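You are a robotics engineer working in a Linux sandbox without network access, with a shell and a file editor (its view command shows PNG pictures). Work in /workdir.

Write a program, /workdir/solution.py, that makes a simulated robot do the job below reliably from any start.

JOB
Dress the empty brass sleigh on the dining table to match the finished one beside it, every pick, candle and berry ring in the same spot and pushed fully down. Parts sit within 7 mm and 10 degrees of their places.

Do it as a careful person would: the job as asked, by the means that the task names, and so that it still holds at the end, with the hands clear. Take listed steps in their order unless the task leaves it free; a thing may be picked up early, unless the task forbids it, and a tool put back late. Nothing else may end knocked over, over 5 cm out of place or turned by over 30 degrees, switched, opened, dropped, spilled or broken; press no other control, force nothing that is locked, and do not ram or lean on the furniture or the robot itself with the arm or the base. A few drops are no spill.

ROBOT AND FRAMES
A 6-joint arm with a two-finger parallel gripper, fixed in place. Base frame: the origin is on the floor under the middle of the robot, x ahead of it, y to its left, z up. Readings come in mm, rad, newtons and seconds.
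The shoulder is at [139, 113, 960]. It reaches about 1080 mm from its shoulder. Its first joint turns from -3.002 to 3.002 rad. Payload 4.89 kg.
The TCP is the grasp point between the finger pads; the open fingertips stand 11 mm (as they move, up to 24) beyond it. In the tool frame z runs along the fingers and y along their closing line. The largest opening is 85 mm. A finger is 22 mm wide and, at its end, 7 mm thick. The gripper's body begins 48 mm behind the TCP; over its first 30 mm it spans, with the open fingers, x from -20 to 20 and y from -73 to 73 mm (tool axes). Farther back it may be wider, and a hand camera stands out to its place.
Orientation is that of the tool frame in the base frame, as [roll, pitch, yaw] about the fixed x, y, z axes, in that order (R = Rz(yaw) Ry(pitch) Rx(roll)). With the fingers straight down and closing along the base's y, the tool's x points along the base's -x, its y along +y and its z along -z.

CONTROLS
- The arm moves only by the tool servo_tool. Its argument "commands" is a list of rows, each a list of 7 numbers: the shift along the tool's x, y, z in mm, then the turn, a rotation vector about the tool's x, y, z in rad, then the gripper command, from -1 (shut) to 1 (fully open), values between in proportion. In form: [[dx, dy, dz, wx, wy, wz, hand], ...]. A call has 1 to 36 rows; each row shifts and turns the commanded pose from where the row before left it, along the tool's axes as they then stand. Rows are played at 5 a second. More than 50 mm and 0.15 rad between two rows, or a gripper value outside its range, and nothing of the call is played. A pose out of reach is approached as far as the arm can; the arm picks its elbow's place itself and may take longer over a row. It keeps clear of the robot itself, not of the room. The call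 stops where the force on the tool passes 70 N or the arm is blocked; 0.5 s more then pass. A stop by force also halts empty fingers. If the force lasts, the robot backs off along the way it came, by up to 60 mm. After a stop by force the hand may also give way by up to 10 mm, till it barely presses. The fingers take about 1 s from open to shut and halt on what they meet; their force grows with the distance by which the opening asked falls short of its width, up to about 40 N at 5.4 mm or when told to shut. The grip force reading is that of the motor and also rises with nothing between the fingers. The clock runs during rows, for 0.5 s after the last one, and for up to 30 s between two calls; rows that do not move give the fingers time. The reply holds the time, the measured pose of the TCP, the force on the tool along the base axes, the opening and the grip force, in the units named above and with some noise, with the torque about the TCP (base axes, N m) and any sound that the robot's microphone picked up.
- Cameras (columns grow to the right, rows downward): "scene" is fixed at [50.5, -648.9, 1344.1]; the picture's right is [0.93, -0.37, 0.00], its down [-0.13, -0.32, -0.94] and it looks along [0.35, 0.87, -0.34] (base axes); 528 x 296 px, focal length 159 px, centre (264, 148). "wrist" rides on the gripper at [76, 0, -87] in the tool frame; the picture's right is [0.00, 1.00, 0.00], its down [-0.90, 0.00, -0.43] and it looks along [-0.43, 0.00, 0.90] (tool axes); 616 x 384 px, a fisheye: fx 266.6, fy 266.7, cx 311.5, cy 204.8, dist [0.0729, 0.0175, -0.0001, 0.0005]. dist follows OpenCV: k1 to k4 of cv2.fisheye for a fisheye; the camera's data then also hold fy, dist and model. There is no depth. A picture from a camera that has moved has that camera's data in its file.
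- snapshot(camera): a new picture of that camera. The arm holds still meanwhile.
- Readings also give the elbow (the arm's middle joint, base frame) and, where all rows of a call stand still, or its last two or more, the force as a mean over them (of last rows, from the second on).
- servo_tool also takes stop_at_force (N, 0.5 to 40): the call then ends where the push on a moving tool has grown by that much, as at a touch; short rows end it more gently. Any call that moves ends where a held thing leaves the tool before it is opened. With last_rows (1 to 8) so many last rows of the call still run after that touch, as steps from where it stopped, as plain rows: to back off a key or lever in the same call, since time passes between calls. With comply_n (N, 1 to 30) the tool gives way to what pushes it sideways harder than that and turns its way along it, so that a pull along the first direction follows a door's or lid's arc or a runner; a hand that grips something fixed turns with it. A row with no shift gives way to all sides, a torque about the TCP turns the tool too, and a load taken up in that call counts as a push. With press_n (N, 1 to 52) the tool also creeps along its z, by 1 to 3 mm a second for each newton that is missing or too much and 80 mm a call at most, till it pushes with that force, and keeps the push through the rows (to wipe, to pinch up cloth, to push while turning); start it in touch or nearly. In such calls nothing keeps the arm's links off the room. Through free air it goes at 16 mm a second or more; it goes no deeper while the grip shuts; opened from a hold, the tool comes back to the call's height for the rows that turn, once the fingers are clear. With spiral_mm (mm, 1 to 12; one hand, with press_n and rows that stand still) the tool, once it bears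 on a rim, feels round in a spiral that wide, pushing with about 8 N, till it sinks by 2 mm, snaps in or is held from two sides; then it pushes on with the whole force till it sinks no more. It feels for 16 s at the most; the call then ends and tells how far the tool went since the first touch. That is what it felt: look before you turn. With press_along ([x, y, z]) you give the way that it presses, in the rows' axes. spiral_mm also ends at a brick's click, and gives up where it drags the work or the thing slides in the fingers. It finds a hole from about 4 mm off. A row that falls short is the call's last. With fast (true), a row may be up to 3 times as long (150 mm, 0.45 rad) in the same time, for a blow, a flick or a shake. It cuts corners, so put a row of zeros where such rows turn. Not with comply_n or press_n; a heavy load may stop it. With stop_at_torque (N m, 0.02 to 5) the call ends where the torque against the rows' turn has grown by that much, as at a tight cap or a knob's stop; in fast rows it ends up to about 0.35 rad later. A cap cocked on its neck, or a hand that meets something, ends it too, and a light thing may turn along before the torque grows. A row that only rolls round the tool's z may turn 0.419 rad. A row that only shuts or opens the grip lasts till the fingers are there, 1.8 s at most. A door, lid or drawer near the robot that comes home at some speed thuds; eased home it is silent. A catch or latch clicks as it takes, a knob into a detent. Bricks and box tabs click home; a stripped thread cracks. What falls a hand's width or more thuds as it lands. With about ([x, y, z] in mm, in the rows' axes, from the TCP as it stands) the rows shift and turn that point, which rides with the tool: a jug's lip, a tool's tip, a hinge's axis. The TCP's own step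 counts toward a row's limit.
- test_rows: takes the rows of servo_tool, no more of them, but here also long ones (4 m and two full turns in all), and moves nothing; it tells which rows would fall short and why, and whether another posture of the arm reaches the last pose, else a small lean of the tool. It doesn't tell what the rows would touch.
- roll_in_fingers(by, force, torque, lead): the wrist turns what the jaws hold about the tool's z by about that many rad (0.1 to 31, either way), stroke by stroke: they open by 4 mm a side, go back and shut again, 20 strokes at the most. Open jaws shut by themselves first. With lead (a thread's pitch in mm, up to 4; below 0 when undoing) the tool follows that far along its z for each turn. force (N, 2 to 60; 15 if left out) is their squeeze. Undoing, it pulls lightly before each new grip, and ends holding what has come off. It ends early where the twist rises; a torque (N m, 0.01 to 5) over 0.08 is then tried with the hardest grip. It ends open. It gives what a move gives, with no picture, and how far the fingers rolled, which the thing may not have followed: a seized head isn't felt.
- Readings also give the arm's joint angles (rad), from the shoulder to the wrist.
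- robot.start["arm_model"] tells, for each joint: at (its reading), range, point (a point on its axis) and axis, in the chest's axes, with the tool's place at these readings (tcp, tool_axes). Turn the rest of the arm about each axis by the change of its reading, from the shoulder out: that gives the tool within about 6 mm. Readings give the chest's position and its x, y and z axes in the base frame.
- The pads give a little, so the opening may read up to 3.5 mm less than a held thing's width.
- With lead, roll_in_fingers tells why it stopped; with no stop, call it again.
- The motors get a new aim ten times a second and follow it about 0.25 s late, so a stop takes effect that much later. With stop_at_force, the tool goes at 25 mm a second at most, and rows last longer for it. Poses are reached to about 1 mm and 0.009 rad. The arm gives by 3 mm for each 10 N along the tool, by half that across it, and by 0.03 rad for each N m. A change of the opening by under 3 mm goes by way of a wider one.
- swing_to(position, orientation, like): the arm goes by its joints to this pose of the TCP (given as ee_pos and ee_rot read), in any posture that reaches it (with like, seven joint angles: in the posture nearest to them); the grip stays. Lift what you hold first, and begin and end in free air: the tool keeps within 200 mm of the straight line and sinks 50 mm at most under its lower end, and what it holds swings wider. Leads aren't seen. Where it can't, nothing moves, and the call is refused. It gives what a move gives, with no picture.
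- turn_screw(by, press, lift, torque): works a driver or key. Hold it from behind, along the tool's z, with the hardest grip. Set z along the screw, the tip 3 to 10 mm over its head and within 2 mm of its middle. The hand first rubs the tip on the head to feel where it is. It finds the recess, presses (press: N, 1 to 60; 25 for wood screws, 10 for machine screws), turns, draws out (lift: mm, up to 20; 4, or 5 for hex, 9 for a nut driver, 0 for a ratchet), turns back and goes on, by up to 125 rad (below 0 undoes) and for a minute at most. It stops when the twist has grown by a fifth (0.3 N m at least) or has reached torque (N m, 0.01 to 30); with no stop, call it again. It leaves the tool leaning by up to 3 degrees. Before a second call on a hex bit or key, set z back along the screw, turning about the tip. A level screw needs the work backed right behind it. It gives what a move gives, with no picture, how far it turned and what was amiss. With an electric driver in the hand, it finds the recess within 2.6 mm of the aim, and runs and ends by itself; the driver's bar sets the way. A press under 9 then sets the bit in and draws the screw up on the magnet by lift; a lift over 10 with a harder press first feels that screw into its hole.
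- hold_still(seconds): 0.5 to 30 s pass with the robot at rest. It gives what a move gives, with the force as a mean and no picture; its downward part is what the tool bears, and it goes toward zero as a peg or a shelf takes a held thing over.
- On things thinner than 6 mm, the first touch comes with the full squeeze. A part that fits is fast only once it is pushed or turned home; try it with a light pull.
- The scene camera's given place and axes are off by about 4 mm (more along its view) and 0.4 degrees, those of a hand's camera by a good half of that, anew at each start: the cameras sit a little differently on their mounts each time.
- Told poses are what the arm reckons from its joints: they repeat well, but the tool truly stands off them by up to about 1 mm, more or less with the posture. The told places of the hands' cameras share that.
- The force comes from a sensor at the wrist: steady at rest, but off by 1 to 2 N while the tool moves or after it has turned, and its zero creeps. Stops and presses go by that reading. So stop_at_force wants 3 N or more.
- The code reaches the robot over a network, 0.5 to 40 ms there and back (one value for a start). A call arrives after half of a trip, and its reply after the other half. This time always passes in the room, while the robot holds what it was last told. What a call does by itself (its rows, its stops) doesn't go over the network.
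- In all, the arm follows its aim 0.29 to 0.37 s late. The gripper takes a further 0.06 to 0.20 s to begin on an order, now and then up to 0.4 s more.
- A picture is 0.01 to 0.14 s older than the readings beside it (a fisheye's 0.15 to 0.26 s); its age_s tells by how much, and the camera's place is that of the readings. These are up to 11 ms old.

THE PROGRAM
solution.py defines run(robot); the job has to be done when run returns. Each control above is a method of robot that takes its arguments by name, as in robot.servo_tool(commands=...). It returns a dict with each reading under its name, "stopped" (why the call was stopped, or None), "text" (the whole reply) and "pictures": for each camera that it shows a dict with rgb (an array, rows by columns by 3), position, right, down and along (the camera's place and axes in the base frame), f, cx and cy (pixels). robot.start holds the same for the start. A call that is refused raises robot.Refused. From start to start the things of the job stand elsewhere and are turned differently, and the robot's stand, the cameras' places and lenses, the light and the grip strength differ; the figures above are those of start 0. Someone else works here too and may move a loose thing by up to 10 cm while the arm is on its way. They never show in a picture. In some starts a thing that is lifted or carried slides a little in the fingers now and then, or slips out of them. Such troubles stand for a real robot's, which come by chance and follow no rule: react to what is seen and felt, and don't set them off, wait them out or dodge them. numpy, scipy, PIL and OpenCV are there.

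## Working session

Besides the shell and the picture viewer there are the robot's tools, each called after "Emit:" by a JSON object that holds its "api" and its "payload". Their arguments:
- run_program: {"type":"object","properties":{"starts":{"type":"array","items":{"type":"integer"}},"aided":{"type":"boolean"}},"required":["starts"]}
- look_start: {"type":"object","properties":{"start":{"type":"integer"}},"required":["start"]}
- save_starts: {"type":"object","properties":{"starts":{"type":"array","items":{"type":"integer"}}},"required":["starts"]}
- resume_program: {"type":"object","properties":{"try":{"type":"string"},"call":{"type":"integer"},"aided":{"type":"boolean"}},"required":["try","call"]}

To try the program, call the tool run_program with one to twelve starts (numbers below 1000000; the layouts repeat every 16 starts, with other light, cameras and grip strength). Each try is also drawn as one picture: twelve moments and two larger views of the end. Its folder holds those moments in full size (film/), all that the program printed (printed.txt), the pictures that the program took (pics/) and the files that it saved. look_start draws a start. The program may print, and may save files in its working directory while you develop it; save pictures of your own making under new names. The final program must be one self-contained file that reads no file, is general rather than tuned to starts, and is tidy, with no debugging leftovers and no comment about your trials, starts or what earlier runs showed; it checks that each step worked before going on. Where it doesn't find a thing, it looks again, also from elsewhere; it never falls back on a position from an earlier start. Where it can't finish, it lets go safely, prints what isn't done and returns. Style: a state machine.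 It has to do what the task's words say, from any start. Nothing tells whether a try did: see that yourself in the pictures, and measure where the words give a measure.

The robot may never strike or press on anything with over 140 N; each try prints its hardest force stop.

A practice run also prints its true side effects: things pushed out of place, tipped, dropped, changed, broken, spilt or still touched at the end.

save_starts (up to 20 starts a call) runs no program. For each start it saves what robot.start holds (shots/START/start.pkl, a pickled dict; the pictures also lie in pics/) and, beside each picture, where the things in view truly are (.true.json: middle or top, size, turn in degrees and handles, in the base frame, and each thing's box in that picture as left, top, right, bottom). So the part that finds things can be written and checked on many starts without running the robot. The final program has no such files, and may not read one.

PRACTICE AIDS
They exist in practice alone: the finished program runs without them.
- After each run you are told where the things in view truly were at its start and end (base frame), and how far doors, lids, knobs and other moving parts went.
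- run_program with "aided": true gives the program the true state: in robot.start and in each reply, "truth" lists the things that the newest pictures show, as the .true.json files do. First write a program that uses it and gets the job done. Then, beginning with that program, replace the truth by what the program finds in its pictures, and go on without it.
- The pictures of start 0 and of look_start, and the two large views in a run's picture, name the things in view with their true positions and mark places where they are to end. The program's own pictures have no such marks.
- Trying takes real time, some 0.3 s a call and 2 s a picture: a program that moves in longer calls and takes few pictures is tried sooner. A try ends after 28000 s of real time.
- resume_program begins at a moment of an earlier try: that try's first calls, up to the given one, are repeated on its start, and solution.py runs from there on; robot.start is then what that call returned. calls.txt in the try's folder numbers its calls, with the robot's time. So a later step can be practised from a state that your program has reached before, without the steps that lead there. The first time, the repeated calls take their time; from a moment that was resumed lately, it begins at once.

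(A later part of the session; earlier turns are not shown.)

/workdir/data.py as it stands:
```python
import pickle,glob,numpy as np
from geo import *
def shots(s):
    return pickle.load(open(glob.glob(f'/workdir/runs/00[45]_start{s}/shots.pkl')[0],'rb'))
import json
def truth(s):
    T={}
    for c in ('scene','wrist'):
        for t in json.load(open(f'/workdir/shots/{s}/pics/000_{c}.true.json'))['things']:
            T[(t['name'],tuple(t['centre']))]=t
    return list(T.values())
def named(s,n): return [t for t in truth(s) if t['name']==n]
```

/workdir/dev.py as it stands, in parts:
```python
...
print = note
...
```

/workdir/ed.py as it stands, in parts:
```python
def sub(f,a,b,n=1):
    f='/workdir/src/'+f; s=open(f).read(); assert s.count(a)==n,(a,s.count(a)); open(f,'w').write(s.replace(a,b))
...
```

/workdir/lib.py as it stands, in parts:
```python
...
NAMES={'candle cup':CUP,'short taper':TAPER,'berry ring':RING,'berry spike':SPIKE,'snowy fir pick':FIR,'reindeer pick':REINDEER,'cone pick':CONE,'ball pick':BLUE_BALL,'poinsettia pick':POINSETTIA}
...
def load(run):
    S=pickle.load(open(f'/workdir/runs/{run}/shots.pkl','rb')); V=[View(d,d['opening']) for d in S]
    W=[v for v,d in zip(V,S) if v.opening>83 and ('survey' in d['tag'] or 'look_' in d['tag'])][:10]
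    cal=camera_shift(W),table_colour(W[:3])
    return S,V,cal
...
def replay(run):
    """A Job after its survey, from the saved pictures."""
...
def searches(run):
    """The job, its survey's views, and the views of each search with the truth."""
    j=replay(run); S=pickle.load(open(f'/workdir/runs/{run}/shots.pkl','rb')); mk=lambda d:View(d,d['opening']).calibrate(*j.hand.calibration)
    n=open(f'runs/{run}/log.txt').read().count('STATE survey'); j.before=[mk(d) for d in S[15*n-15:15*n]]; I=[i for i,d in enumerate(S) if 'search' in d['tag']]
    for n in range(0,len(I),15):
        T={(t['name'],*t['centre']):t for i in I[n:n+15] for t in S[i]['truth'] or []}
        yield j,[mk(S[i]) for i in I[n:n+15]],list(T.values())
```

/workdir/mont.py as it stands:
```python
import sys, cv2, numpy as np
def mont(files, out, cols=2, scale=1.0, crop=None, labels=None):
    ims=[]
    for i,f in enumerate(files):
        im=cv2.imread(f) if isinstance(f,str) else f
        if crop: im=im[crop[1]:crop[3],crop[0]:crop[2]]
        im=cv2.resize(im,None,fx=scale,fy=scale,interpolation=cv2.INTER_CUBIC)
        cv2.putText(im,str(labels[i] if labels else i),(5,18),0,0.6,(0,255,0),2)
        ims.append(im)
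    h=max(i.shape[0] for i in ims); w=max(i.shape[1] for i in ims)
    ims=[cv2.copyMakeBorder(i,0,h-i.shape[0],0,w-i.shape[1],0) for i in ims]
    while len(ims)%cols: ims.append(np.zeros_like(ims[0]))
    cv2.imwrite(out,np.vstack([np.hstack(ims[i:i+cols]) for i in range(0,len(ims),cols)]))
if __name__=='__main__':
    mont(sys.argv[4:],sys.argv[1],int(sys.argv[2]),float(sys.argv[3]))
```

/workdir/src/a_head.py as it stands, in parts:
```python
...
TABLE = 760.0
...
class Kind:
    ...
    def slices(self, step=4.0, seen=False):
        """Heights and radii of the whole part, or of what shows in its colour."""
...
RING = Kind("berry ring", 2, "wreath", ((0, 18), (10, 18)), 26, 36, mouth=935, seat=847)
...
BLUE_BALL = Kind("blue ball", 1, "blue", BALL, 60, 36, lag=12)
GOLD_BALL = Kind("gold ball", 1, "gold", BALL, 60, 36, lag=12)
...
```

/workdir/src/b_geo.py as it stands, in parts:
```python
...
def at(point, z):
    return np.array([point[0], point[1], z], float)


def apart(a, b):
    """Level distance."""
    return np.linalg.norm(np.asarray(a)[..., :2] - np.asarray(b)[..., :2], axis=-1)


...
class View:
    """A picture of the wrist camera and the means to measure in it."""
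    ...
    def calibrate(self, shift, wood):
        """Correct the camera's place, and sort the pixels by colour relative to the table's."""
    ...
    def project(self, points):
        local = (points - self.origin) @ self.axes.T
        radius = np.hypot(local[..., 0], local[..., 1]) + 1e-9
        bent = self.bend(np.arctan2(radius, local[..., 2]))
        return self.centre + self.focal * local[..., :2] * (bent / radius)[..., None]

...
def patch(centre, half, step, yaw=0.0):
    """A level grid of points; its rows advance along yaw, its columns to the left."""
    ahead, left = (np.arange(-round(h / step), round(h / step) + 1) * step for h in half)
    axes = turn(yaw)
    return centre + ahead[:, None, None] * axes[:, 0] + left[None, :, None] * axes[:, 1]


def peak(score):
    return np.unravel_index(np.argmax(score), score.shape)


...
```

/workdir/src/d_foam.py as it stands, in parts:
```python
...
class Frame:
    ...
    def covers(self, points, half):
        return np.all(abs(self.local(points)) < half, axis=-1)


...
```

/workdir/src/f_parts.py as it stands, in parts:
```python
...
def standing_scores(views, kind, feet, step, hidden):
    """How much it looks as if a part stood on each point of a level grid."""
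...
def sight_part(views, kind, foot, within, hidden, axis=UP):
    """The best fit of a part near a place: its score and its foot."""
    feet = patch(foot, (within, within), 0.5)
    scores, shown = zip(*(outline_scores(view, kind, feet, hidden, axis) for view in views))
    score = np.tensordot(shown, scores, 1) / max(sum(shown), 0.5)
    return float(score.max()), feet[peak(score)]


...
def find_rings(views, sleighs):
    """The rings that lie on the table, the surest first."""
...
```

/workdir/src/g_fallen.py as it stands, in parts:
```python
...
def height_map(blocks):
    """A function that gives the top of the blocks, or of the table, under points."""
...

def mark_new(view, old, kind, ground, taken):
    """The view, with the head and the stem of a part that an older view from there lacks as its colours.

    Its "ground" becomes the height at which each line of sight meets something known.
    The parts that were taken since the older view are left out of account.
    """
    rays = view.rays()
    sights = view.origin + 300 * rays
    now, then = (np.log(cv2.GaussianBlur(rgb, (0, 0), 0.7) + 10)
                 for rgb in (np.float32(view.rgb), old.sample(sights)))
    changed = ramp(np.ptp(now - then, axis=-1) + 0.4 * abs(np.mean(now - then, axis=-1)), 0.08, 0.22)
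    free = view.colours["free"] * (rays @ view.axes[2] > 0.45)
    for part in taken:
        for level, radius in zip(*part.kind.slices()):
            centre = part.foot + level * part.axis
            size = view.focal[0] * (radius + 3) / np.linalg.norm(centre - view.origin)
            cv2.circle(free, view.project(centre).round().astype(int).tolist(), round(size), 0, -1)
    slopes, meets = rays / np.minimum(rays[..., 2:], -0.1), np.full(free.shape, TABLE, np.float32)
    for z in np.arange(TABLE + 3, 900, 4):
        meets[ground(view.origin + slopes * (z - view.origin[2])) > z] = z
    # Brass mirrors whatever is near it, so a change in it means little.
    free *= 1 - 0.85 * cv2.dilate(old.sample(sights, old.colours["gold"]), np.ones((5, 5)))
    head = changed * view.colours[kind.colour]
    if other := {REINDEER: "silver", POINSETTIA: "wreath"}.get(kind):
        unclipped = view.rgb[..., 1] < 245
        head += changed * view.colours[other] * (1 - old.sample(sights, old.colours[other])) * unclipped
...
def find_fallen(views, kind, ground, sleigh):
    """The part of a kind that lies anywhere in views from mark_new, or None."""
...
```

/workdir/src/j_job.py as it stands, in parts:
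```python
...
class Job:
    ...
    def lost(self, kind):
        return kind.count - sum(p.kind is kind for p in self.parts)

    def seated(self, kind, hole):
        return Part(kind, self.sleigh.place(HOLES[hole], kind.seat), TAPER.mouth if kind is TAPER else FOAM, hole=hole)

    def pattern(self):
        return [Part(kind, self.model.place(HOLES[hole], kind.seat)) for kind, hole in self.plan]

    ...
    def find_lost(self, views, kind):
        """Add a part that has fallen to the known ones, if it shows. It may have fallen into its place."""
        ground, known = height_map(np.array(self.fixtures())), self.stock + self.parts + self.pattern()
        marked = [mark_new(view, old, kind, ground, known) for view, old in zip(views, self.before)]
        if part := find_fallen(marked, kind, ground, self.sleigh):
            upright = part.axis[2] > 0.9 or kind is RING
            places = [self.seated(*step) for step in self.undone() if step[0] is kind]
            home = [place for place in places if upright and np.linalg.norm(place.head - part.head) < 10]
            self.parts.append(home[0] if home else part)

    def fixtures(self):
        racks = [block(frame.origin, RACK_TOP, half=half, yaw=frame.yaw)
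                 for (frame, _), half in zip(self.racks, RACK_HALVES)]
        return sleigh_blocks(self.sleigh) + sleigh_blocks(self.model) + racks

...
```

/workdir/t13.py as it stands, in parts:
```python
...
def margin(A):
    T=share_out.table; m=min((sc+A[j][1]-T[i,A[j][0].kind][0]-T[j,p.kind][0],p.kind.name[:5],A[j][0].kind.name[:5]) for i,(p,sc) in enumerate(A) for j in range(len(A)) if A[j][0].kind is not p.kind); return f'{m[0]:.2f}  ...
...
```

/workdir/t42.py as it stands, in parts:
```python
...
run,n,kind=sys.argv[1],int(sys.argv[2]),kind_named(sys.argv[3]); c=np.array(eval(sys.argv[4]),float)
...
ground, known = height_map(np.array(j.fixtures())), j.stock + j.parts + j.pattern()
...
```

```bash
cd /workdir && sed -n 320,601p src/j_job.py; cat dev.py x3.py
```

```text
        """See which part stands in which slot of the racks; True if all of them show."""
        stock = share_out(views, np.concatenate([frame.place(slots, 0) for frame, slots in self.racks]),
                          {k: (RACK_FLOOR, RACK_TOP) for k in ORDER if k is not RING})
        self.parts = []
        for rack, found in enumerate((stock[:len(BLOCK)], stock[len(BLOCK):])):
            frame, slots = self.racks[rack]
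            frame = fit_frame(slots, np.array([p.foot for p, _ in found]), frame)
            self.racks[rack] = frame, slots
            self.parts += [Part(p.kind, p.foot, RACK_TOP, frame.yaw, rack=rack) for p, _ in found]
        return min(score for _, score in stock) > 0.22

    def choose(self):
        """Take up the first step that is not done, not given up and has its support in place."""
        undone = self.undone()
        for kind, hole in undone:
            support = {TAPER: CUP, RING: TAPER}.get(kind)
            if self.attempts[kind, hole] < ATTEMPTS and (support, hole) not in undone:
                free = [p for p in self.parts if p.kind is kind and p.hole is None]
                self.attempts[kind, hole] += 1 if free else 3
                if not free:
                    return self.search
                # A fallen part may lie in the way, so it comes first, till it has proved hard to get.
                hard = self.attempts[kind] > 3
                self.part, self.hole = min(free, key=lambda p: (p.fallen == hard, p.refusals, sum(p.foot[:2]))), hole
                return self.retrieve if self.part.fallen else self.locate
        return self.inspect

    def search(self):
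        """Look over the whole table again for whatever has been moved or has fallen."""
        self.rise()
        views = [self.look_from(view.tcp, view.rotation) for view in self.before]
        of_racks = views[:2] + views[8:12]
        self.follow_sleigh(views[3:7])
        self.follow_racks(of_racks)
        self.card = card_blocks(views[1:3] + views[-3:], self.model)
        self.parts = [part for part in self.parts if part.hole is not None]
        for part in self.stock:
            if part.rack is not None and self.lost(part.kind):
                if sight_part(of_racks, part.kind, part.foot, 5, part.hidden)[0] > 0.2:
                    self.parts.append(part)
        self.add_rings(views)
        for kind in filter(self.lost, ORDER):
            self.find_lost(views, kind)
        return self.choose

    def locate(self):
        """Hover over the standing part and see exactly where it is."""
        hand, part = self.hand, self.part
        for _ in range(3):
            if self.choose_approach() < 1 and part.kind is RING:
                return self.retrieve
            if not self.travel(part.foot + part.kind.hover * UP, attitude(self.pick_yaw, self.tilt)):
                break
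            hand.grip(part.kind.width + 16)
            score, foot = sight_part([hand.look()], part.kind, part.foot, 12, part.hidden)
            if score < 0.2:
                break
            moved, part.foot = apart(foot, part.foot), foot
            if moved < 8:
                return self.twist if abs(self.lacking_turn()) > 60 else self.grasp
        return self.search

    def retrieve(self):
        """Take a part that has fallen or is hemmed in, in whatever way there is room for."""
        hand, part = self.hand, self.part
        self.attempts[part.kind] += 1
        table = block(self.racks[1][0].origin + (380, 0, 0), TABLE - 2.5, half=(500, 1000))
        ways = grasps(part, np.vstack([near(self.obstacles(part), part.head, 330), table]), self.whim() / 2)
        grasp = next((way for way in ways if way.final or self.resting_pose(self.held_at(way.pose))), None)
        if grasp is None:
            raise Stuck(f"there is no room to take the {part.kind.name}")
        position, rotation = grasp.pose
        self.rise()
        hand.grip(part.kind.width + 14)
        if self.travel(position - RUN_UP * rotation[:, 2], rotation):
            hand.move(position, pace=4, rest=1, stop_at_force=5)
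        if not (np.linalg.norm(hand.position - position) < 6 and self.close(grasp.contact)):
            self.let_go(14)
            return self.search
        self.held = self.held_at(hand.pose)
        if not hand.move(hand.position + 40 * UP, pace=5, stop_at_force=10) or not self.holding():
            return self.dropped
        if not grasp.final:
            return self.lay_down
        yaws, merits = self.placings(grasp.tilt)
        self.tilt, self.place_yaw = grasp.tilt, yaws[merits.argmax()]
        return self.carry

    def lay_down(self):
        """Lay the held part on the open table, or else where it was taken, to take it anew from there."""
        hand = self.hand
        position, rotation = self.resting_pose(self.held) or self.source
        with suppress(Stuck):
            self.travel(position + 30 * UP, rotation, cruise=min(hand.position[2] + 150, 1010))
        hand.move(at(hand.position, position[2] - 2), pace=4, stop_at_force=10)
        self.let_go(14)
        return self.search

    def twist(self):
        """Give the part a quarter turn in its slot, toward facing as the sleigh does."""
        hand, part = self.hand, self.part
        stroke = np.sign(self.lacking_turn()) * 90
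        first = (part.yaw + 45 + stroke / 2) % 90 - 45 - stroke / 2
        if not (self.travel(part.foot + part.kind.hover * UP, attitude(first, 0)) and self.take()):
            return self.search
        hand.move(hand.position, attitude(first + stroke, 0), rest=1)
        part.yaw += stroke
        self.let_go(16)
        return self.locate

    def grasp(self):
        hand = self.hand
        if not self.take(check=True):
            return self.search
        if not hand.move(hand.position + 32 * UP, pace=8) or not self.holding():
            return self.dropped
        return self.carry

    def carry(self):
        rotation = attitude(self.place_yaw, self.tilt)
        above = self.sleigh.place(HOLES[self.hole], self.hover_height() + 14)
        self.travel(above - rotation @ self.held[0], rotation)
        if not self.holding():
            return self.dropped
        if self.track_sleigh(self.hand.look()) or self.tries:
            return self.align
        self.tries += 1
        return self.follow

    def follow(self):
        """The sleigh's holes are not where they were: find it again, part in hand."""
        self.rise()
        self.follow_sleigh(self.look_round(np.zeros(3), WIDE_LOOKS))
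        return self.carry

    def see_foot(self, view, hole):
        """Where the held part's foot is in a view, or None."""
        kind, foot = self.part.kind, view.tcp + view.rotation @ self.held[0]
        if kind.mouth == HOLE_MOUTH:
            return find_tip(view, foot, hole)
        score, seen = sight_part([view], TAPER_END if kind is TAPER else RING, foot, 20, TABLE)
        return seen if score > 0.3 else None

    def align(self):
        """Hover just over the hole, and see where the foot truly is."""
        hand, kind, axes = self.hand, self.part.kind, turn(self.place_yaw)
        hole, back = self.sleigh.place(HOLES[self.hole], FOAM), 0
        for _ in range(6):
            hover = at(hole - back * axes[:, 0], self.hover_height())
            if not hand.move(hand.position + hover - self.foot(), pace=5, rest=2, stop_at_force=5):
                self.feel_foot()
            view = hand.look()
            if not self.holding():
                return self.dropped
            hole = self.track_sleigh(view).get(self.hole, self.sleigh.place(HOLES[self.hole], FOAM))
            seen = self.see_foot(view, hole)
            if seen is None:
                # A tip that has swung out beyond the foam shows once the hand draws back.
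                back = 20 - back
                continue
            self.held, back = (view.rotation.T @ (seen - view.tcp), self.held[1]), 0
            if kind is not RING and apart(seen, view.tcp + view.rotation @ self.pivot) > 8:
                self.straighten()
            elif apart(seen, hole) < 2.5:
                break
        if seen is None and self.part.fallen:
            raise Stuck(f"the foot of the {kind.name} does not show")
        if self.felt and not kind.facing and self.tries < len(FEELERS) / 2 and self.make_room():
            return self.carry
        self.target = hole + axes @ (self.lean + FEELERS[self.tries] * (1 if kind.mouth == HOLE_MOUTH else 2))
        return self.insert

    def make_room(self):
        """Choose another yaw if a part that has slid would bring the fingers near its neighbours; True if so."""
        yaws, _ = self.yaws((self.sleigh.yaw + 90) % 180 - 90)
        now, *rooms = self.room_to_set([self.place_yaw, *yaws], self.tilt)
        if now > 3 or max(rooms) < now + 1.5:
            return False
        self.place_yaw, self.tries = yaws[np.argmax(rooms)], self.tries + 1
        return True

    def feel_foot(self):
        """The foot bears on the rim of its hole, which tells how far it is from the fingers. Rise off it."""
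        hand = self.hand
        self.held = self.held[0] + hand.rotation.T @ UP * (self.part.kind.mouth - self.foot()[2]), self.held[1]
        hand.move(hand.position + (self.hover_height() - self.foot()[2]) * UP, pace=5, rest=2)

    def straighten(self):
        """Turn the hand about the foot till a part that has swung in the fingers is upright."""
        foot, shaft = self.foot(), self.held[0] - self.pivot
        ahead, _, up = attitude(0, self.tilt) @ shaft
        self.tilt = np.clip(self.tilt - np.degrees(np.arctan2(ahead, -up)), 15, 55)
        sideways = Rotation.from_euler("x", -np.arcsin(shaft[1] / np.linalg.norm(shaft))).as_matrix()
        rotation = turn(self.place_yaw) @ sideways @ attitude(0, self.tilt)
        self.held = self.held[0], rotation.T @ UP
        self.hand.move(foot - rotation @ self.held[0], rotation, pace=2, rest=1, stop_at_force=5)

    def set_down(self, target, mouth, seat):
        """Lower the foot over a place till it meets something; gives how deep below the mouth it gets."""
        hand = self.hand
        if hand.move(hand.position + at(target, mouth + 1.5) - self.foot(), pace=4, stop_at_force=5):
            hand.move(hand.position + (seat - 9 - self.foot()[2]) * UP, pace=4, rest=2, stop_at_force=5)
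        return mouth - self.foot()[2]

    def insert(self):
        """Lower the part into its hole. It may have slid up in the fingers, so a shallow stop proves nothing."""
        hand, kind = self.hand, self.part.kind
        depth = self.set_down(self.target, kind.mouth, kind.seat)
        if not self.holding():
            return self.dropped
        if depth > (20 if kind is RING else 7 if self.felt else 12):
            if kind.mouth == HOLE_MOUTH:
                self.lean = np.clip(self.lean + 0.7 * FEELERS[self.tries], -2.3, 1.2)
            return self.release
        self.tries += 1
        if self.tries == len(FEELERS):
            raise Stuck(f"the {kind.name} does not go in")
        if -2 < depth < 1 and kind is not RING:
            self.feel_foot()
            self.felt = True
            return self.align
        hand.move(hand.position + (max(depth, 0) + self.hover_height() - kind.mouth) * UP, pace=8)
        return self.align if kind is RING else self.probe

    def probe(self):
        """Touch down beside the hole, to feel how far the foot is from the fingers."""
        hand, kind = self.hand, self.part.kind
        beside = self.target - 9 * turn(self.place_yaw)[:, 0]
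        hand.move(hand.position + at(beside - self.foot(), 0))
        self.set_down(beside, kind.mouth, kind.mouth - 5)
        self.feel_foot()
        self.felt = True
        return self.align

    def release(self):
        """Push the part fully down and let go of it."""
        hand, kind = self.hand, self.part.kind
        short = self.foot()[2] - kind.seat
        if short > 7 and kind is not RING:
            self.straighten()
        if short > 2:
            hand.move(hand.position - (short + 4) * UP, pace=3, rest=1, stop_at_force=10)
        hand.move(hand.position - 3 * UP, rest=3)
        self.let_go(6)
        return self.verify

    def verify(self, slack=np.inf):
        """See that the part stands in its place."""
        seated = self.seated(self.part.kind, self.hole)
        score, foot = sight_part([self.hand.look()], seated.kind, seated.foot, 10, seated.hidden)
        self.parts.remove(self.part)
        if score < 0.22 or apart(foot, seated.foot) > slack:
            return self.search
        self.parts.append(seated)
        return self.choose

    def dropped(self):
        """The part has slipped out. It may have fallen into its place."""
        over_place = np.linalg.norm(self.foot() - self.sleigh.place(HOLES[self.hole], self.part.kind.mouth)) < 35
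        print(f"The {self.part.kind.name} has slipped out.")
        self.let_go(6)
        return self.verify(slack=8) if over_place else self.search

    def inspect(self):
        """Look the sleigh over and draw back. What is missing gets one more round of tries."""
        def shows(part):
            return part.kind is CUP or sight_part(views, part.kind, part.foot, 8, part.hidden)[0] > 0.1

        self.rise()
        views = self.look_round(self.sleigh.origin, OVERHEAD_LOOKS[:3])
        self.rise()
        self.parts = [part for part in self.parts if part.hole is None or shows(part)]
        self.attempts["inspect"] += 1
        if not self.undone() or self.attempts["inspect"] > 1:
            return None
        for step in self.plan:
            self.attempts[step] = min(self.attempts[step], ATTEMPTS // 2)
        return self.search


def run(robot):
    Job(robot).run()


# ======== development overlay
import pickle, sys, builtins
LOG = open('log.txt', 'w')
def note(*a): builtins.print(*[np.round(x, 2).tolist() if isinstance(x, np.ndarray) else round(x, 2) if isinstance(x, float) else x for x in a], file=LOG, flush=True)
print = note
class Logged:
    SKIP = ('t','ee_pos','ee_rot','wrist_force','wrist_torque','opening','grip_force','joint angles','elbow','chest position','chest axes',"joints allow a turn about the tool's z of")
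    def __init__(s, robot):
        s.robot = robot; s.start = robot.start; s.Refused = robot.Refused; s.shots = []; s.n = 0; s.truth = robot.start.get('truth'); s.last = robot.start
    def who(s):
        f = sys._getframe(2); names = []
        while f and f.f_code.co_name != 'run':
            if f.f_code.co_name not in ('play', 'move', 'look', '<listcomp>', 'call'): names.append(f.f_code.co_name)
            f = f.f_back
        return '<'.join(names[:2])
    def __getattr__(s, name):
        def call(**k):
            r = getattr(s.robot, name)(**k); s.n += 1
            if name == 'test_rows': note('  #', s.n, r['text']); return r
            extra = [l for l in r['text'].split('\n') if l.split(':')[0] not in s.SKIP]
            note('  #', s.n, s.who(), 't', r['t'], r['ee_pos'], r['ee_rot'], 'F', r['wrist_force'], 'T', r['wrist_torque'], 'w', r['opening'], r['grip_force'], r['stopped'] or '', extra or ''); s.last = r
            return r
        return call
    def snapshot(s, camera):
        r = s.robot.snapshot(camera=camera); s.n += 1; d = dict(r['pictures'][camera]); s.truth = r.get('truth')
        d.update(tag=s.who(), truth=s.truth, opening=s.last['opening'], call=s.n); note('  pic', len(s.shots), d['tag']); s.shots.append(d)
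        return r
    def things(s, name): return [t for t in s.truth if t['name'] == name]
    def save(s): pickle.dump(s.shots, open('shots.pkl', 'wb'))
def _wrap(name, fmt):
    f = globals()[name]
    def g(*a, **k):
        r = f(*a, **k); who = sys._getframe(1).f_code.co_name
        m = fmt(who, a, r)
        if m: note(name, who, *m)
        return r
    globals()[name] = g
_wrap('sight_part', lambda w, a, r: w in ('locate', 'verify', 'shows', 'take', 'see_foot') and (a[1].name, r[0], r[1], 'off', apart(r[1], a[2])))
_wrap('find_tip', lambda w, a, r: ('exp', a[1], 'hole', a[2], 'seen', r))
_wrap('fit_fallen', lambda w, a, r: (a[1].name, float(r[0]), 'head', r[1].head, 'axis', r[1].axis))
_wrap('grasps', lambda w, a, r: (len(r), [(g.tilt, g.final) for g in r[:6]], *((r[0].pose[0], r[0].pose[1][:, 2], r[0].pose[1][:, 1], r[0].contact) if r else ())))
_wrap('resting_pose', lambda w, a, r: (None,) if r is None else (r[0], r[1][:, 2], 'axis', r[1] @ a[1][1]))
_wrap('find_rings', lambda w, a, r: (np.array(r),))
_wrap('share_out', lambda w, a, r: ([(p.kind.name, round(s, 2)) for p, s in r],))
class Dev(Job):
    RARE = ('search', 'retrieve', 'lay_down', 'probe', 'straighten', 'dropped', 'follow')
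def _state(name):
    def g(s, *a, **k):
        note('STATE', name, s.part and s.part.kind.name, s.hole, 'tries', s.tries, *(('tilt', s.tilt, 'lean', s.lean, 'held', s.held[0]) if s.held and name in ('insert', 'carry', 'release') else ()))
        if name in Dev.RARE: s.events.append(name[:4] + (':' + s.part.kind.name[-5:] if name in ('dropped', 'retrieve') else ''))
        if name == 'insert' and s.tries: s.misses += 1
        if name == 'retrieve' and s.hand.robot.truth:
            T = {t['name'] + str(np.round(t['centre'], -1)): t for d in s.hand.robot.shots[-15:] for t in d['truth'] if np.linalg.norm(t['centre'] - s.part.head) < 60 and t.get('tilt', 0) > 5}
            note('TRUE', [(t['name'], t['centre'], t['tilt']) for t in T.values()], 'fit', s.part.foot + s.part.axis * s.part.kind.outline[-1][0] / 2, np.degrees(np.arccos(s.part.axis[2])))
        return getattr(Job, name)(s, *a, **k)
    setattr(Dev, name, g)
for _n in 'survey search locate retrieve lay_down twist grasp carry follow align straighten insert probe release verify dropped inspect'.split(): _state(_n)
def run(robot):
    r=Logged(robot); j=Dev(r); j.events=[]; j.misses=0; j.setup() if hasattr(j,'setup') else 0
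    try: j.run(); builtins.print('done',[(k.name,h) for k,h in j.undone()],' '.join(j.events),'misses',j.misses,'t',r.last['t'])
    except Exception as e:
        import traceback; note(traceback.format_exc()); builtins.print('FAILED',repr(e),j.part and j.part.kind.name,len(j.undone()),j.events)
    r.save()
```

```bash
cd /workdir && cat lib.py t42.py ed.py lg.sh x7.py x5.py; ls runs | tail -30; df -h /workdir | tail -1
```

```text
import glob,pickle,json,os
for f in sorted(glob.glob('/workdir/src/*.py')): exec(compile(open(f).read(),f,'exec'))
from data import shots,truth,named
from mont import mont
np.set_printoptions(precision=2,suppress=True,linewidth=200)
NAMES={'candle cup':CUP,'short taper':TAPER,'berry ring':RING,'berry spike':SPIKE,'snowy fir pick':FIR,'reindeer pick':REINDEER,'cone pick':CONE,'ball pick':BLUE_BALL,'poinsettia pick':POINSETTIA}
def tparts(T):
    P=[]
    for t in T:
        if t['name'] in NAMES:
            f=np.array([*t['centre'][:2],t['foot_top_z'][0]],float)
            if t['name']=='reindeer pick': f[:2]-=2*turn(t['yaw'])[:2,0]
            if abs(f[2]-RACK_FLOOR)<2: f[2]=RACK_FLOOR
            P.append(Part(NAMES[t['name']],f,t['yaw']+90))
    B=[p for p in P if p.kind is BLUE_BALL]
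    if len(B)==2: min(B,key=lambda p:p.foot[1]).kind=GOLD_BALL
    return P
def views(S,cal=None):
    V=[View(d,d['opening']) for d in S]; W=[v for v in V if v.opening>83][:cal or 99]
    sh=camera_shift(W); ref=table_colour(W[:3])
    return [v.calibrate(sh,ref) for v in V]
def paint(v):
    C=dict(gold=(0,200,255),blue=(255,0,0),brown=(255,0,255),grey=(120,120,120),white=(255,255,255),wreath=(0,255,0))
    im=sum(v.colours[k][...,None]*np.array(c) for k,c in C.items())+(1-v.colours['free'])[...,None]*(v.rgb[...,::-1]*[.5,.5,1]+[0,0,50])
    return np.clip(im,0,255).astype(np.uint8)[::-1,::-1].copy()
def load(run):
    S=pickle.load(open(f'/workdir/runs/{run}/shots.pkl','rb')); V=[View(d,d['opening']) for d in S]
    W=[v for v,d in zip(V,S) if v.opening>83 and ('survey' in d['tag'] or 'look_' in d['tag'])][:10]
    cal=camera_shift(W),table_colour(W[:3])
    return S,V,cal
def outline(im,v,kind,foot,hidden,col,axis=UP):
    d,c=silhouette(v,kind,foot,axis,hidden); m=cv2.resize(d,None,fx=3,fy=3,interpolation=cv2.INTER_LINEAR)>-0.5
    cs,_=cv2.findContours(m.astype(np.uint8),cv2.RETR_LIST,cv2.CHAIN_APPROX_NONE); cv2.drawContours(im,cs,-1,col,1,offset=tuple(int(x) for x in c*3))
def big(v,colour=None):
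    im=v.rgb[...,::-1] if colour is None else np.dstack([v.colours[colour]*255]*2+[np.maximum(v.colours[colour]*255,(1-v.colours['free'])*120)]).astype(np.uint8)
    return cv2.resize(np.ascontiguousarray(im),None,fx=3,fy=3,interpolation=cv2.INTER_LINEAR)
def cut(im,v,pt,h=(150,200)):
    u=(v.project(pt)*3).astype(int); im=cv2.copyMakeBorder(im,300,300,300,300,0); u+=300
    return im[u[1]-h[1]:u[1]+h[1],u[0]-h[0]:u[0]+h[0]][::-1,::-1].copy()
RUNS={0:'011_start0',1:'011_start1',2:'011_start2',3:'012_start3',4:'011_start4',5:'011_start5',6:'011_start6',7:'012_start7',8:'012_start8',9:'013_start25',10:'013_start10',11:'012_start11',12:'013_start12',13:'013_start13',14:'012_start14',15:'013_start15'}
def replay(run):
    """A Job after its survey, from the saved pictures."""
    import copyreg
    K={k.name:k for k in ORDER}; globals()['kind_named']=kind_named; copyreg.pickle(Kind,lambda k:(kind_named,(k.name,)))
    f=f'/workdir/runs/{run}/job2.pkl'
    class R: start=dict(ee_pos=[0,0,0],ee_rot=[0,0,0],opening=85.1)
    j=Job(R); KEYS='sleigh model racks card parts stock plan'.split()
    if not os.path.exists(f):
        S=iter(pickle.load(open(f'/workdir/runs/{run}/shots.pkl','rb')))
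        j.hand.play=lambda *a,**k: True
        R.snapshot=lambda camera:dict(pictures=dict(wrist=next(S)))
        j.survey()
        pickle.dump(({k:getattr(j,k) for k in KEYS},j.hand.calibration),open(f,'wb'))
    d,j.hand.calibration=pickle.load(open(f,'rb')); j.__dict__.update(d)
    return j
def kind_named(n): return {k.name:k for k in ORDER}[n]
def searches(run):
    """The job, its survey's views, and the views of each search with the truth."""
    j=replay(run); S=pickle.load(open(f'/workdir/runs/{run}/shots.pkl','rb')); mk=lambda d:View(d,d['opening']).calibrate(*j.hand.calibration)
    n=open(f'runs/{run}/log.txt').read().count('STATE survey'); j.before=[mk(d) for d in S[15*n-15:15*n]]; I=[i for i,d in enumerate(S) if 'search' in d['tag']]
    for n in range(0,len(I),15):
        T={(t['name'],*t['centre']):t for i in I[n:n+15] for t in S[i]['truth'] or []}
        yield j,[mk(S[i]) for i in I[n:n+15]],list(T.values())
from lib import *
import sys
run,n,kind=sys.argv[1],int(sys.argv[2]),kind_named(sys.argv[3]); c=np.array(eval(sys.argv[4]),float)
import itertools; j,V,T=next(itertools.islice(searches(run),n,None)); j.parts=[]
for k,hole in j.plan:
    s=j.seated(k,hole)
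    if any(NAMES.get(t['name']) is (BLUE_BALL if k is GOLD_BALL else k) and apart(t['centre'],s.foot)<6 and t.get('tilt',0)<8 for t in T): j.parts.append(s)
ground, known = height_map(np.array(j.fixtures())), j.stock + j.parts + j.pattern()
M=[mark_new(a,b,kind,ground,known) for a,b in zip(V,j.before)]
I=sorted(range(15),key=lambda i:np.linalg.norm(V[i].project(c)-(308,192))+np.linalg.norm(V[i].origin-c))[:6]
ims=[cut(big(V[i]),V[i],c,(110,110)) for i in I]+[cut(big(M[i],'head'),V[i],c,(110,110)) for i in I]
mont(ims,'v/a.png',6,1.0); print([ (t['name'],t['centre'],t['tilt']) for t in T if t.get('tilt',0)>8]); p=find_fallen(M,kind,ground,j.sleigh); print(p and (p.head,p.axis))
print(fit_fallen([M[i] for i in I],kind,ground,c))
def sub(f,a,b,n=1):
    f='/workdir/src/'+f; s=open(f).read(); assert s.count(a)==n,(a,s.count(a)); open(f,'w').write(s.replace(a,b))
def between(f,a,b,new):
    f='/workdir/src/'+f; s=open(f).read(); i=s.index(a); j=s.index(b,i) if b else len(s); open(f,'w').write(s[:i]+new+s[j:])
#!/bin/bash
# lg.sh RUN from-pattern nlines : compact log
awk -v p="$2" '$0~p{f=1} f{print}' runs/$1/log.txt | grep -v "^track\|  pic\|^\[{" | sed -e 's/stopped in row [0-9]*: the force on the tool changed.*/STOP/' -e "s/\['mean force.*\]'\]//" -e 's/ T \[[^]]*\]//' -e 's/\[-\?3\.1[0-9]*, /[/' | cut -c1-${4:-170} | head -$3
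# let go of some parts somewhere on their way
RNG=np.random.default_rng()
def _setup(s):
    s.todo=list(RNG.choice(['berry spike','fir','reindeer','cone','blue ball','gold ball','poinsettia','berry ring','taper','candle cup'],NDROP,replace=False)); note('TODO',s.todo)
NDROP=3
_carry=Dev.carry
def _drop(s):
    h=s.hand; k=s.part.kind
    if k.name not in s.todo or (k.count==2 and sum(q is k for q,_ in s.undone())==2 and RNG.random()<.5): return _carry(s)
    s.todo.remove(k.name)
    rotation = attitude(s.place_yaw, s.tilt)
    end = s.sleigh.place(HOLES[s.hole], s.hover_height() + 14) - rotation @ s.held[0], rotation
    balls=np.vstack([hand_balls(h.opening), part_balls(k,*s.held)])
    poses=[h.pose]+route(balls,h.pose,end,s.obstacles(s.part))
    fine=[p for a,b in zip(poses,poses[1:]) for p in path(a,b,30,.12)[1:]]
    n=RNG.integers(0,len(fine)-1); rows=[]; now=h.pose
    for i,p in enumerate(fine[:n+1]):
        rows.append([*(now[1].T@(p[0]-now[0])),*Rotation.from_matrix(now[1].T@p[1]).as_rotvec(),-1 if i<n else (k.width+8)/42.5-1]); now=p
    h.reply=h.robot.servo_tool(commands=[[float(x) for x in r] for r in rows]); h.grip(k.width+8)
    note('INJECT',k.name,h.position,n,len(fine)); h.move(h.position+20*UP)
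    return s.dropped
Dev.setup=_setup; Dev.carry=_drop
_take=Job.take
def take(s,check=False):
    ok=_take(s,check)
    if ok and check:
        h=s.hand; pos,rot=h.position,h.rotation; k=s.part.kind
        dz=0 if k is RING else RNG.choice([-5.5,5.5]); a=RNG.choice([-10,-5,0,5,10]); note('INJECT',k.name,dz,a)
        h.grip(k.width+8); h.move(pos+rot[:,2]*dz+(2*UP if k is RING and a else 0),rot@Rotation.from_euler('y',a,degrees=True).as_matrix(),pace=3,rest=1,stop_at_force=4); h.grip(0)
    return ok
RNG=np.random.default_rng()
Dev.take=take
020_start5
021_start1
021_start2
021_start4
021_start6
022_start11
022_start13
022_start7
022_start8
023_start100
023_start101
023_start102
023_start103
023_start104
023_start105
023_start106
023_start107
024_start108
024_start109
024_start110
024_start111
024_start112
024_start113
024_start114
024_start115
025_start109
025_start110
025_start111
025_start15
025_start25
/dev/vda        252G   13G   69G  16% /
```

```bash
cd /workdir && grep -h "sight_part locate berry ring" runs/02[2-5]*/log.txt | awk '{print $5}' | sort -n | tr '\n' ' '; echo; grep -h "sight_part take berry ring" runs/02[2-5]*/log.txt | awk '{print $5}' | sort -n | tr '\n' ' '; echo;  grep -h "sight_part see_foot berry ring" runs/02[2-5]*/log.txt | awk '{print $5}' | sort -n | tr '\n' ' '; echo; grep -h "sight_part verify berry ring" runs/02[2-5]*/log.txt | awk '{print $5}' | sort -n | tr '\n' ' '
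```

```text
0.25 0.26 0.26 0.26 0.27 0.27 0.28 0.28 0.29 0.29 0.29 0.29 0.31 0.31 0.31 0.31 0.32 0.33 0.33 0.34 0.37 0.39 0.41 0.43 0.43 0.51 0.55 0.59 0.61 0.66 0.67 0.67 0.67 0.68 0.68 0.68 0.68 0.68 0.68 0.69 0.69 0.69 0.69 0.69 0.69 0.69 0.69 0.69 0.69 0.7 0.7 0.7 0.7 0.7 0.7 0.7 0.71 0.71 0.71 0.71 0.71 0.71 0.71 0.71 0.72 0.72 0.72 0.72 0.72 0.72 0.72 0.72 0.72 0.72 0.73 0.73 0.73 0.74 0.74 
0.0 0.0 0.0 0.0 0.15 0.23 0.29 0.3 0.31 0.31 0.32 0.35 0.38 0.68 0.69 0.69 0.7 0.71 0.71 0.71 0.72 0.72 0.73 0.73 0.73 0.74 0.74 0.74 0.74 0.75 0.75 0.75 0.75 0.75 0.75 0.75 0.76 0.76 0.76 0.76 0.76 0.76 0.76 0.76 0.76 0.77 0.77 0.77 0.78 0.78 0.78 0.78 0.78 0.79 0.79 0.8 0.8 0.8 0.81 0.81 0.83 
0.72 0.73 0.73 0.74 0.74 0.74 0.75 0.75 0.75 0.76 0.76 0.76 0.76 0.76 0.76 0.76 0.76 0.76 0.76 0.76 0.77 0.77 0.77 0.77 0.78 0.78 0.78 0.78 0.78 0.79 0.79 0.79 0.79 0.79 0.79 0.79 0.79 0.79 0.79 0.8 0.8 0.8 0.81 0.81 0.81 
0.46 0.48 0.48 0.49 0.49 0.5 0.5 0.5 0.5 0.5 0.5 0.51 0.51 0.51 0.51 0.51 0.51 0.52 0.52 0.52 0.52 0.52 0.52 0.52 0.52 0.52 0.52 0.52 0.52 0.53 0.53 0.53 0.53 0.53 0.53 0.53 0.53 0.53 0.53 0.53 0.54 0.54 0.54 0.54 0.54 
```

```bash
cd /workdir && grep "sight_part locate berry ring" runs/02[2-5]*/log.txt | awk '$5<0.66{print}' | cut -c1-140; cat > t62.py <<'E'
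from lib import *
import sys
# scores of ring candidates in the survey, against the truth
for run in sorted(os.listdir('runs')):
    if not run.startswith(('023','024')): continue
    j=replay(run); S=pickle.load(open(f'/workdir/runs/{run}/shots.pkl','rb'))[:15]
    V=[View(d,d['opening']).calibrate(*j.hand.calibration) for d in S]; views=V[1:3]+V[-4:]
    step=2.0; sleighs=[j.sleigh,j.model]
    feet = patch(at(sleighs[0].origin + (-80, -130, 0), TABLE), (260, 520), step)
    score = standing_scores(views, RING, feet, step, TABLE)
    for sleigh in sleighs: score[sleigh.covers(feet, (55, 170))] = 0
    found=[]
    while score.max() > 0.15 and len(found) < 5:
        foot = feet[peak(score)]; score[apart(feet, foot) < 30] = 0
        found.append(sight_part(views, RING, foot, 6, TABLE))
    print(run,[(round(s,2),f[:2].round().tolist()) for s,f in found],flush=True)
E
python3 t62.py
```

```text
runs/022_start13/log.txt:sight_part locate berry ring 0.61 [630.58, -501.87, 760.0] off 1.8
runs/022_start13/log.txt:sight_part locate berry ring 0.59 [670.53, -445.39, 760.0] off 1.58
runs/025_start15/log.txt:sight_part locate berry ring 0.25 [677.14, -480.76, 760.0] off 10.61
runs/025_start15/log.txt:sight_part locate berry ring 0.33 [673.64, -484.26, 760.0] off 4.95
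runs/025_start15/log.txt:sight_part locate berry ring 0.29 [676.64, -481.26, 760.0] off 11.28
runs/025_start15/log.txt:sight_part locate berry ring 0.37 [685.64, -487.26, 760.0] off 10.82
runs/025_start15/log.txt:sight_part locate berry ring 0.31 [680.14, -492.76, 760.0] off 7.78
runs/025_start15/log.txt:sight_part locate berry ring 0.31 [676.14, -481.76, 760.0] off 10.79
runs/025_start15/log.txt:sight_part locate berry ring 0.33 [684.14, -489.76, 760.0] off 11.31
runs/025_start15/log.txt:sight_part locate berry ring 0.55 [684.14, -481.26, 760.0] off 8.5
runs/025_start15/log.txt:sight_part locate berry ring 0.27 [675.14, -482.26, 760.0] off 10.2
runs/025_start15/log.txt:sight_part locate berry ring 0.43 [685.14, -484.76, 760.0] off 10.31
runs/025_start15/log.txt:sight_part locate berry ring 0.39 [683.14, -488.26, 760.0] off 4.03
runs/025_start15/log.txt:sight_part locate berry ring 0.26 [672.64, -481.26, 760.0] off 10.2
runs/025_start15/log.txt:sight_part locate berry ring 0.31 [668.64, -485.76, 760.0] off 6.02
runs/025_start15/log.txt:sight_part locate berry ring 0.41 [679.64, -483.76, 760.0] off 16.62
runs/025_start15/log.txt:sight_part locate berry ring 0.32 [677.64, -489.26, 760.0] off 5.85
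runs/025_start15/log.txt:sight_part locate berry ring 0.26 [669.64, -480.76, 760.0] off 9.96
runs/025_start15/log.txt:sight_part locate berry ring 0.28 [666.64, -482.26, 760.0] off 3.35
runs/025_start15/log.txt:sight_part locate berry ring 0.29 [668.63, -484.2, 760.0] off 12.37
runs/025_start15/log.txt:sight_part locate berry ring 0.26 [667.63, -482.7, 760.0] off 1.8
runs/025_start15/log.txt:sight_part locate berry ring 0.28 [670.13, -482.7, 760.0] off 11.42
runs/025_start15/log.txt:sight_part locate berry ring 0.29 [675.63, -493.2, 760.0] off 11.85
runs/025_start15/log.txt:sight_part locate berry ring 0.31 [666.63, -486.2, 760.0] off 11.4
runs/025_start15/log.txt:sight_part locate berry ring 0.27 [672.13, -482.7, 760.0] off 12.53
runs/025_start15/log.txt:sight_part locate berry ring 0.51 [676.63, -476.7, 760.0] off 7.5
runs/025_start15/log.txt:sight_part locate berry ring 0.29 [665.63, -479.7, 760.0] off 13.0
runs/025_start15/log.txt:sight_part locate berry ring 0.34 [662.63, -488.7, 760.0] off 9.49
runs/025_start15/log.txt:sight_part locate berry ring 0.43 [664.13, -482.7, 760.0] off 6.18
023_start100 [(0.46, [673.0, -512.0]), (0.37, [599.0, -497.0])]
023_start101 [(0.45, [738.0, -493.0]), (0.42, [732.0, -568.0])]
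023_start102 [(0.48, [708.0, -537.0]), (0.4, [665.0, -631.0])]
023_start103 [(0.45, [707.0, -508.0]), (0.37, [682.0, -629.0]), (0.12, [632.0, 84.0])]
023_start104 [(0.4, [749.0, -491.0]), (0.37, [790.0, -554.0])]
023_start105 [(0.37, [683.0, -578.0]), (0.36, [688.0, -671.0])]
023_start106 [(0.48, [717.0, -529.0]), (0.46, [714.0, -652.0])]
023_start107 [(0.45, [853.0, -460.0]), (0.42, [704.0, -614.0])]
024_start108 [(0.44, [759.0, -497.0]), (0.41, [734.0, -646.0]), (0.15, [634.0, 109.0])]
024_start109 [(0.49, [670.0, -445.0]), (0.44, [630.0, -501.0])]
024_start110 [(0.47, [615.0, -579.0]), (0.44, [681.0, -693.0])]
024_start111 [(0.39, [692.0, -562.0]), (0.38, [674.0, -476.0])]
024_start112 [(0.47, [781.0, -518.0]), (0.42, [749.0, -620.0])]
024_start113 [(0.43, [692.0, -662.0]), (0.44, [621.0, -631.0])]
024_start114 [(0.42, [796.0, -434.0]), (0.4, [779.0, -506.0]), (0.12, [672.0, 143.0])]
024_start115 [(0.48, [758.0, -593.0]), (0.41, [686.0, -493.0]), (0.09, [631.0, 74.0])]
```

```bash
cd /workdir && cp -r src src_v6 && cat > e.py <<'E'
from ed import *
sub('g_fallen.py','''def mark_new(view, old, kind, ground, taken):
    """The view, with the head and the stem of a part that an older view from there lacks as its colours.

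    Its "ground" becomes the height at which each line of sight meets something known.
    The parts that were taken since the older view are left out of account.
    """
''','''def covered(view, parts):
    """The pixels that some parts cover, with a margin."""
    mask = np.zeros(view.rgb.shape[:2], np.float32)
    for part in parts:
        for level, radius in zip(*part.kind.slices()):
            centre = part.foot + level * part.axis
            size = view.focal[0] * (radius + 3) / np.linalg.norm(centre - view.origin)
            cv2.circle(mask, view.project(centre).round().astype(int).tolist(), round(size), 1, -1)
    return mask


def mark_new(view, old, kind, ground, stock, known):
    """The view, with the head and the stem of a part that an older view from there lacks as its colours.

    Its "ground" becomes the height at which each line of sight meets something known. The known
    parts are left out of account, and so is the stock in the older view, but for the rings:
    their colour is theirs alone.
    """
''')
sub('g_fallen.py','''    free = view.colours["free"] * (rays @ view.axes[2] > 0.45)
    for part in taken:
        for level, radius in zip(*part.kind.slices()):
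            centre = part.foot + level * part.axis
            size = view.focal[0] * (radius + 3) / np.linalg.norm(centre - view.origin)
            cv2.circle(free, view.project(centre).round().astype(int).tolist(), round(size), 0, -1)
''','''    free = view.colours["free"] * (rays @ view.axes[2] > 0.45) * (1 - covered(view, known))
    if kind is RING:
        changed = np.maximum(changed, covered(view, [part for part in stock if part.kind is RING]))
    free *= 1 - covered(view, [part for part in stock if not part.kind is kind is RING])
''')
sub('j_job.py','''        ground, known = height_map(np.array(self.fixtures())), self.stock + self.parts + self.pattern()
        marked = [mark_new(view, old, kind, ground, known) for view, old in zip(views, self.before)]
''','''        ground, known = height_map(np.array(self.fixtures())), self.parts + self.pattern()
        marked = [mark_new(view, old, kind, ground, self.stock, known) for view, old in zip(views, self.before)]
''')
E
python3 e.py; sed -i 's/ground, known = height_map(np.array(j.fixtures())), j.stock + j.parts + j.pattern()/ground, known = height_map(np.array(j.fixtures())), j.parts + j.pattern()/; s/mark_new(a,b,kind,ground,known)/mark_new(a,b,kind,ground,j.stock,known)/' t42.py
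cat > t63.py <<'E'
from lib import *
import sys,time
run=sys.argv[1]
for n,(j,V,T) in enumerate(searches(run)):
    j.parts=[]
    for k,hole in j.plan:
        s=j.seated(k,hole)
        if any(NAMES.get(t['name']) is (BLUE_BALL if k is GOLD_BALL else k) and apart(t['centre'],s.foot)<6 and t.get('tilt',0)<8 for t in T): j.parts.append(s)
    views=V[1:3]+V[-4:]
    step=2.0; sleighs=[j.sleigh,j.model]
    feet = patch(at(sleighs[0].origin + (-80, -130, 0), TABLE), (260, 520), step)
    score = standing_scores(views, RING, feet, step, TABLE)
    for sleigh in sleighs: score[sleigh.covers(feet, (55, 170))] = 0
    found=[]
    while score.max() > 0.15 and len(found) < 5:
        foot = feet[peak(score)]; score[apart(feet, foot) < 30] = 0
        found.append(sight_part(views, RING, foot, 6, TABLE))
    print(n,[(round(s,2),f[:2].round().tolist()) for s,f in found],'true',[(t['centre'],t['tilt']) for t in T if t['name']=='berry ring' and t['centre'][2]<800])
    for i in range(2):
        t0=time.time(); m=len(j.parts); j.find_lost(V,RING)
        if len(j.parts)>m: print('   ',j.parts[-1].head,j.parts[-1].axis,round(time.time()-t0,1),flush=True)
    if n>int(sys.argv[2]): break
E
python3 t63.py 025_start15 5
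```

```text
0 [(0.28, [675.0, -470.0])] true []
    [ 669.46 -474.44  778.13] [0.71 0.7  0.03] 7.7
    [ 850.04 -325.68  849.57] [0.79 0.03 0.61] 6.1
1 [(0.28, [674.0, -470.0])] true []
    [ 667.18 -475.86  778.05] [0.85 0.53 0.01] 6.5
    [ 859.14 -321.28  852.  ] [0. 0. 1.] 5.6
2 [(0.29, [673.0, -472.0])] true []
    [ 666.87 -476.59  778.05] [0.88 0.48 0.01] 5.7
    [ 854.9  -323.35  837.9 ] [ 0.78 -0.01  0.62] 5.1
3 [(0.27, [673.0, -471.0])] true []
    [ 666.68 -476.99  778.02] [-0.84 -0.54  0.  ] 5.8
    [ 859.14 -321.28  852.  ] [0. 0. 1.] 5.8
4 [(0.29, [671.0, -471.0])] true []
    [ 665.85 -474.98  778.03] [0.66 0.75 0.01] 5.8
    [ 859.14 -321.28  852.  ] [0. 0. 1.] 5.2
5 [(0.28, [668.0, -471.0])] true []
    [ 661.53 -477.31  778.08] [0.82 0.57 0.02] 6.5
    [ 851.72 -326.16  846.77] [ 0.79 -0.02  0.61] 5.4
6 [(0.29, [667.0, -471.0])] true []
    [ 661.76 -475.98  778.31] [0.62 0.78 0.07] 7.2
    [ 859.14 -321.28  852.  ] [0. 0. 1.] 7.0
```

```bash
cd /workdir && cat > e.py <<'E'
from ed import *
sub('g_fallen.py','''def mark_new(view, old, kind, ground, stock, known):
    """The view, with the head and the stem of a part that an older view from there lacks as its colours.

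    Its "ground" becomes the height at which each line of sight meets something known. The known
    parts are left out of account, and so is the stock in the older view, but for the rings:
    their colour is theirs alone.
    """
''','''def mark_new(view, old, kind, ground, known, vacated):
    """The view, with the head and the stem of a part that an older view from there lacks as its colours.

    Its "ground" becomes the height at which each line of sight meets something known. The known
    parts are left out of account. In the vacated places, the colour alone counts.
    """
''')
sub('g_fallen.py','''    free = view.colours["free"] * (rays @ view.axes[2] > 0.45) * (1 - covered(view, known))
    if kind is RING:
        changed = np.maximum(changed, covered(view, [part for part in stock if part.kind is RING]))
    free *= 1 - covered(view, [part for part in stock if not part.kind is kind is RING])
''','''    changed = np.maximum(changed, covered(view, vacated))
    free = view.colours["free"] * (rays @ view.axes[2] > 0.45) * (1 - covered(view, known))
''')
sub('j_job.py','''        ground, known = height_map(np.array(self.fixtures())), self.parts + self.pattern()
        marked = [mark_new(view, old, kind, ground, self.stock, known) for view, old in zip(views, self.before)]
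        if part := find_fallen(marked, kind, ground, self.sleigh):
''','''        # Behind where a pick stood, something of its colour may have come to show; not so behind a ring.
        vacated = [part for part in self.stock if kind is RING and part.kind is RING]
        known = [part for part in self.stock if part not in vacated] + self.parts + self.pattern()
        ground = height_map(np.array(self.fixtures()))
        marked = [mark_new(view, old, kind, ground, known, vacated) for view, old in zip(views, self.before)]
        if part := find_fallen(marked, kind, ground, self.sleigh):
''')
E
python3 e.py; grep -c "STATE search" runs/*/log.txt | grep -v ":0" | tr '\n' ' '
cat > t64.py <<'E'
from lib import *
import sys,time
for run in sys.argv[1:]:
  for n,(j,V,T) in enumerate(searches(run)):
    if n>2: break
    j.parts=[]
    for k,hole in j.plan:
        s=j.seated(k,hole)
        if any(NAMES.get(t['name']) is (BLUE_BALL if k is GOLD_BALL else k) and apart(t['centre'],s.foot)<6 and t.get('tilt',0)<8 for t in T): j.parts.append(s)
    R=find_rings(V[1:3]+V[-4:],[j.sleigh,j.model])
    print(run,n,np.round(R).tolist(),'true',[(np.round(t['centre']).tolist(),t['tilt']) for t in T if t['name']=='berry ring' and t['centre'][2]<800])
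    for i in range(j.lost(RING)):
        t0=time.time(); m=len(j.parts); j.find_lost(V,RING)
        if len(j.parts)>m: print('   ',j.parts[-1].foot.round(),j.parts[-1].axis,j.parts[-1].hole,flush=True)
E
```

```text
runs/020_start0/log.txt:5 runs/020_start3/log.txt:8 runs/020_start5/log.txt:10 runs/021_start1/log.txt:10 runs/021_start2/log.txt:20 runs/021_start4/log.txt:10 runs/021_start6/log.txt:24 runs/022_start11/log.txt:17 runs/022_start13/log.txt:26 runs/022_start7/log.txt:3 runs/022_start8/log.txt:15 runs/023_start101/log.txt:3 runs/023_start103/log.txt:1 runs/023_start107/log.txt:1 runs/024_start109/log.txt:1 runs/024_start110/log.txt:2 runs/024_start111/log.txt:3 runs/025_start109/log.txt:1 runs/025_start15/log.txt:13 runs/025_start25/log.txt:2 
```

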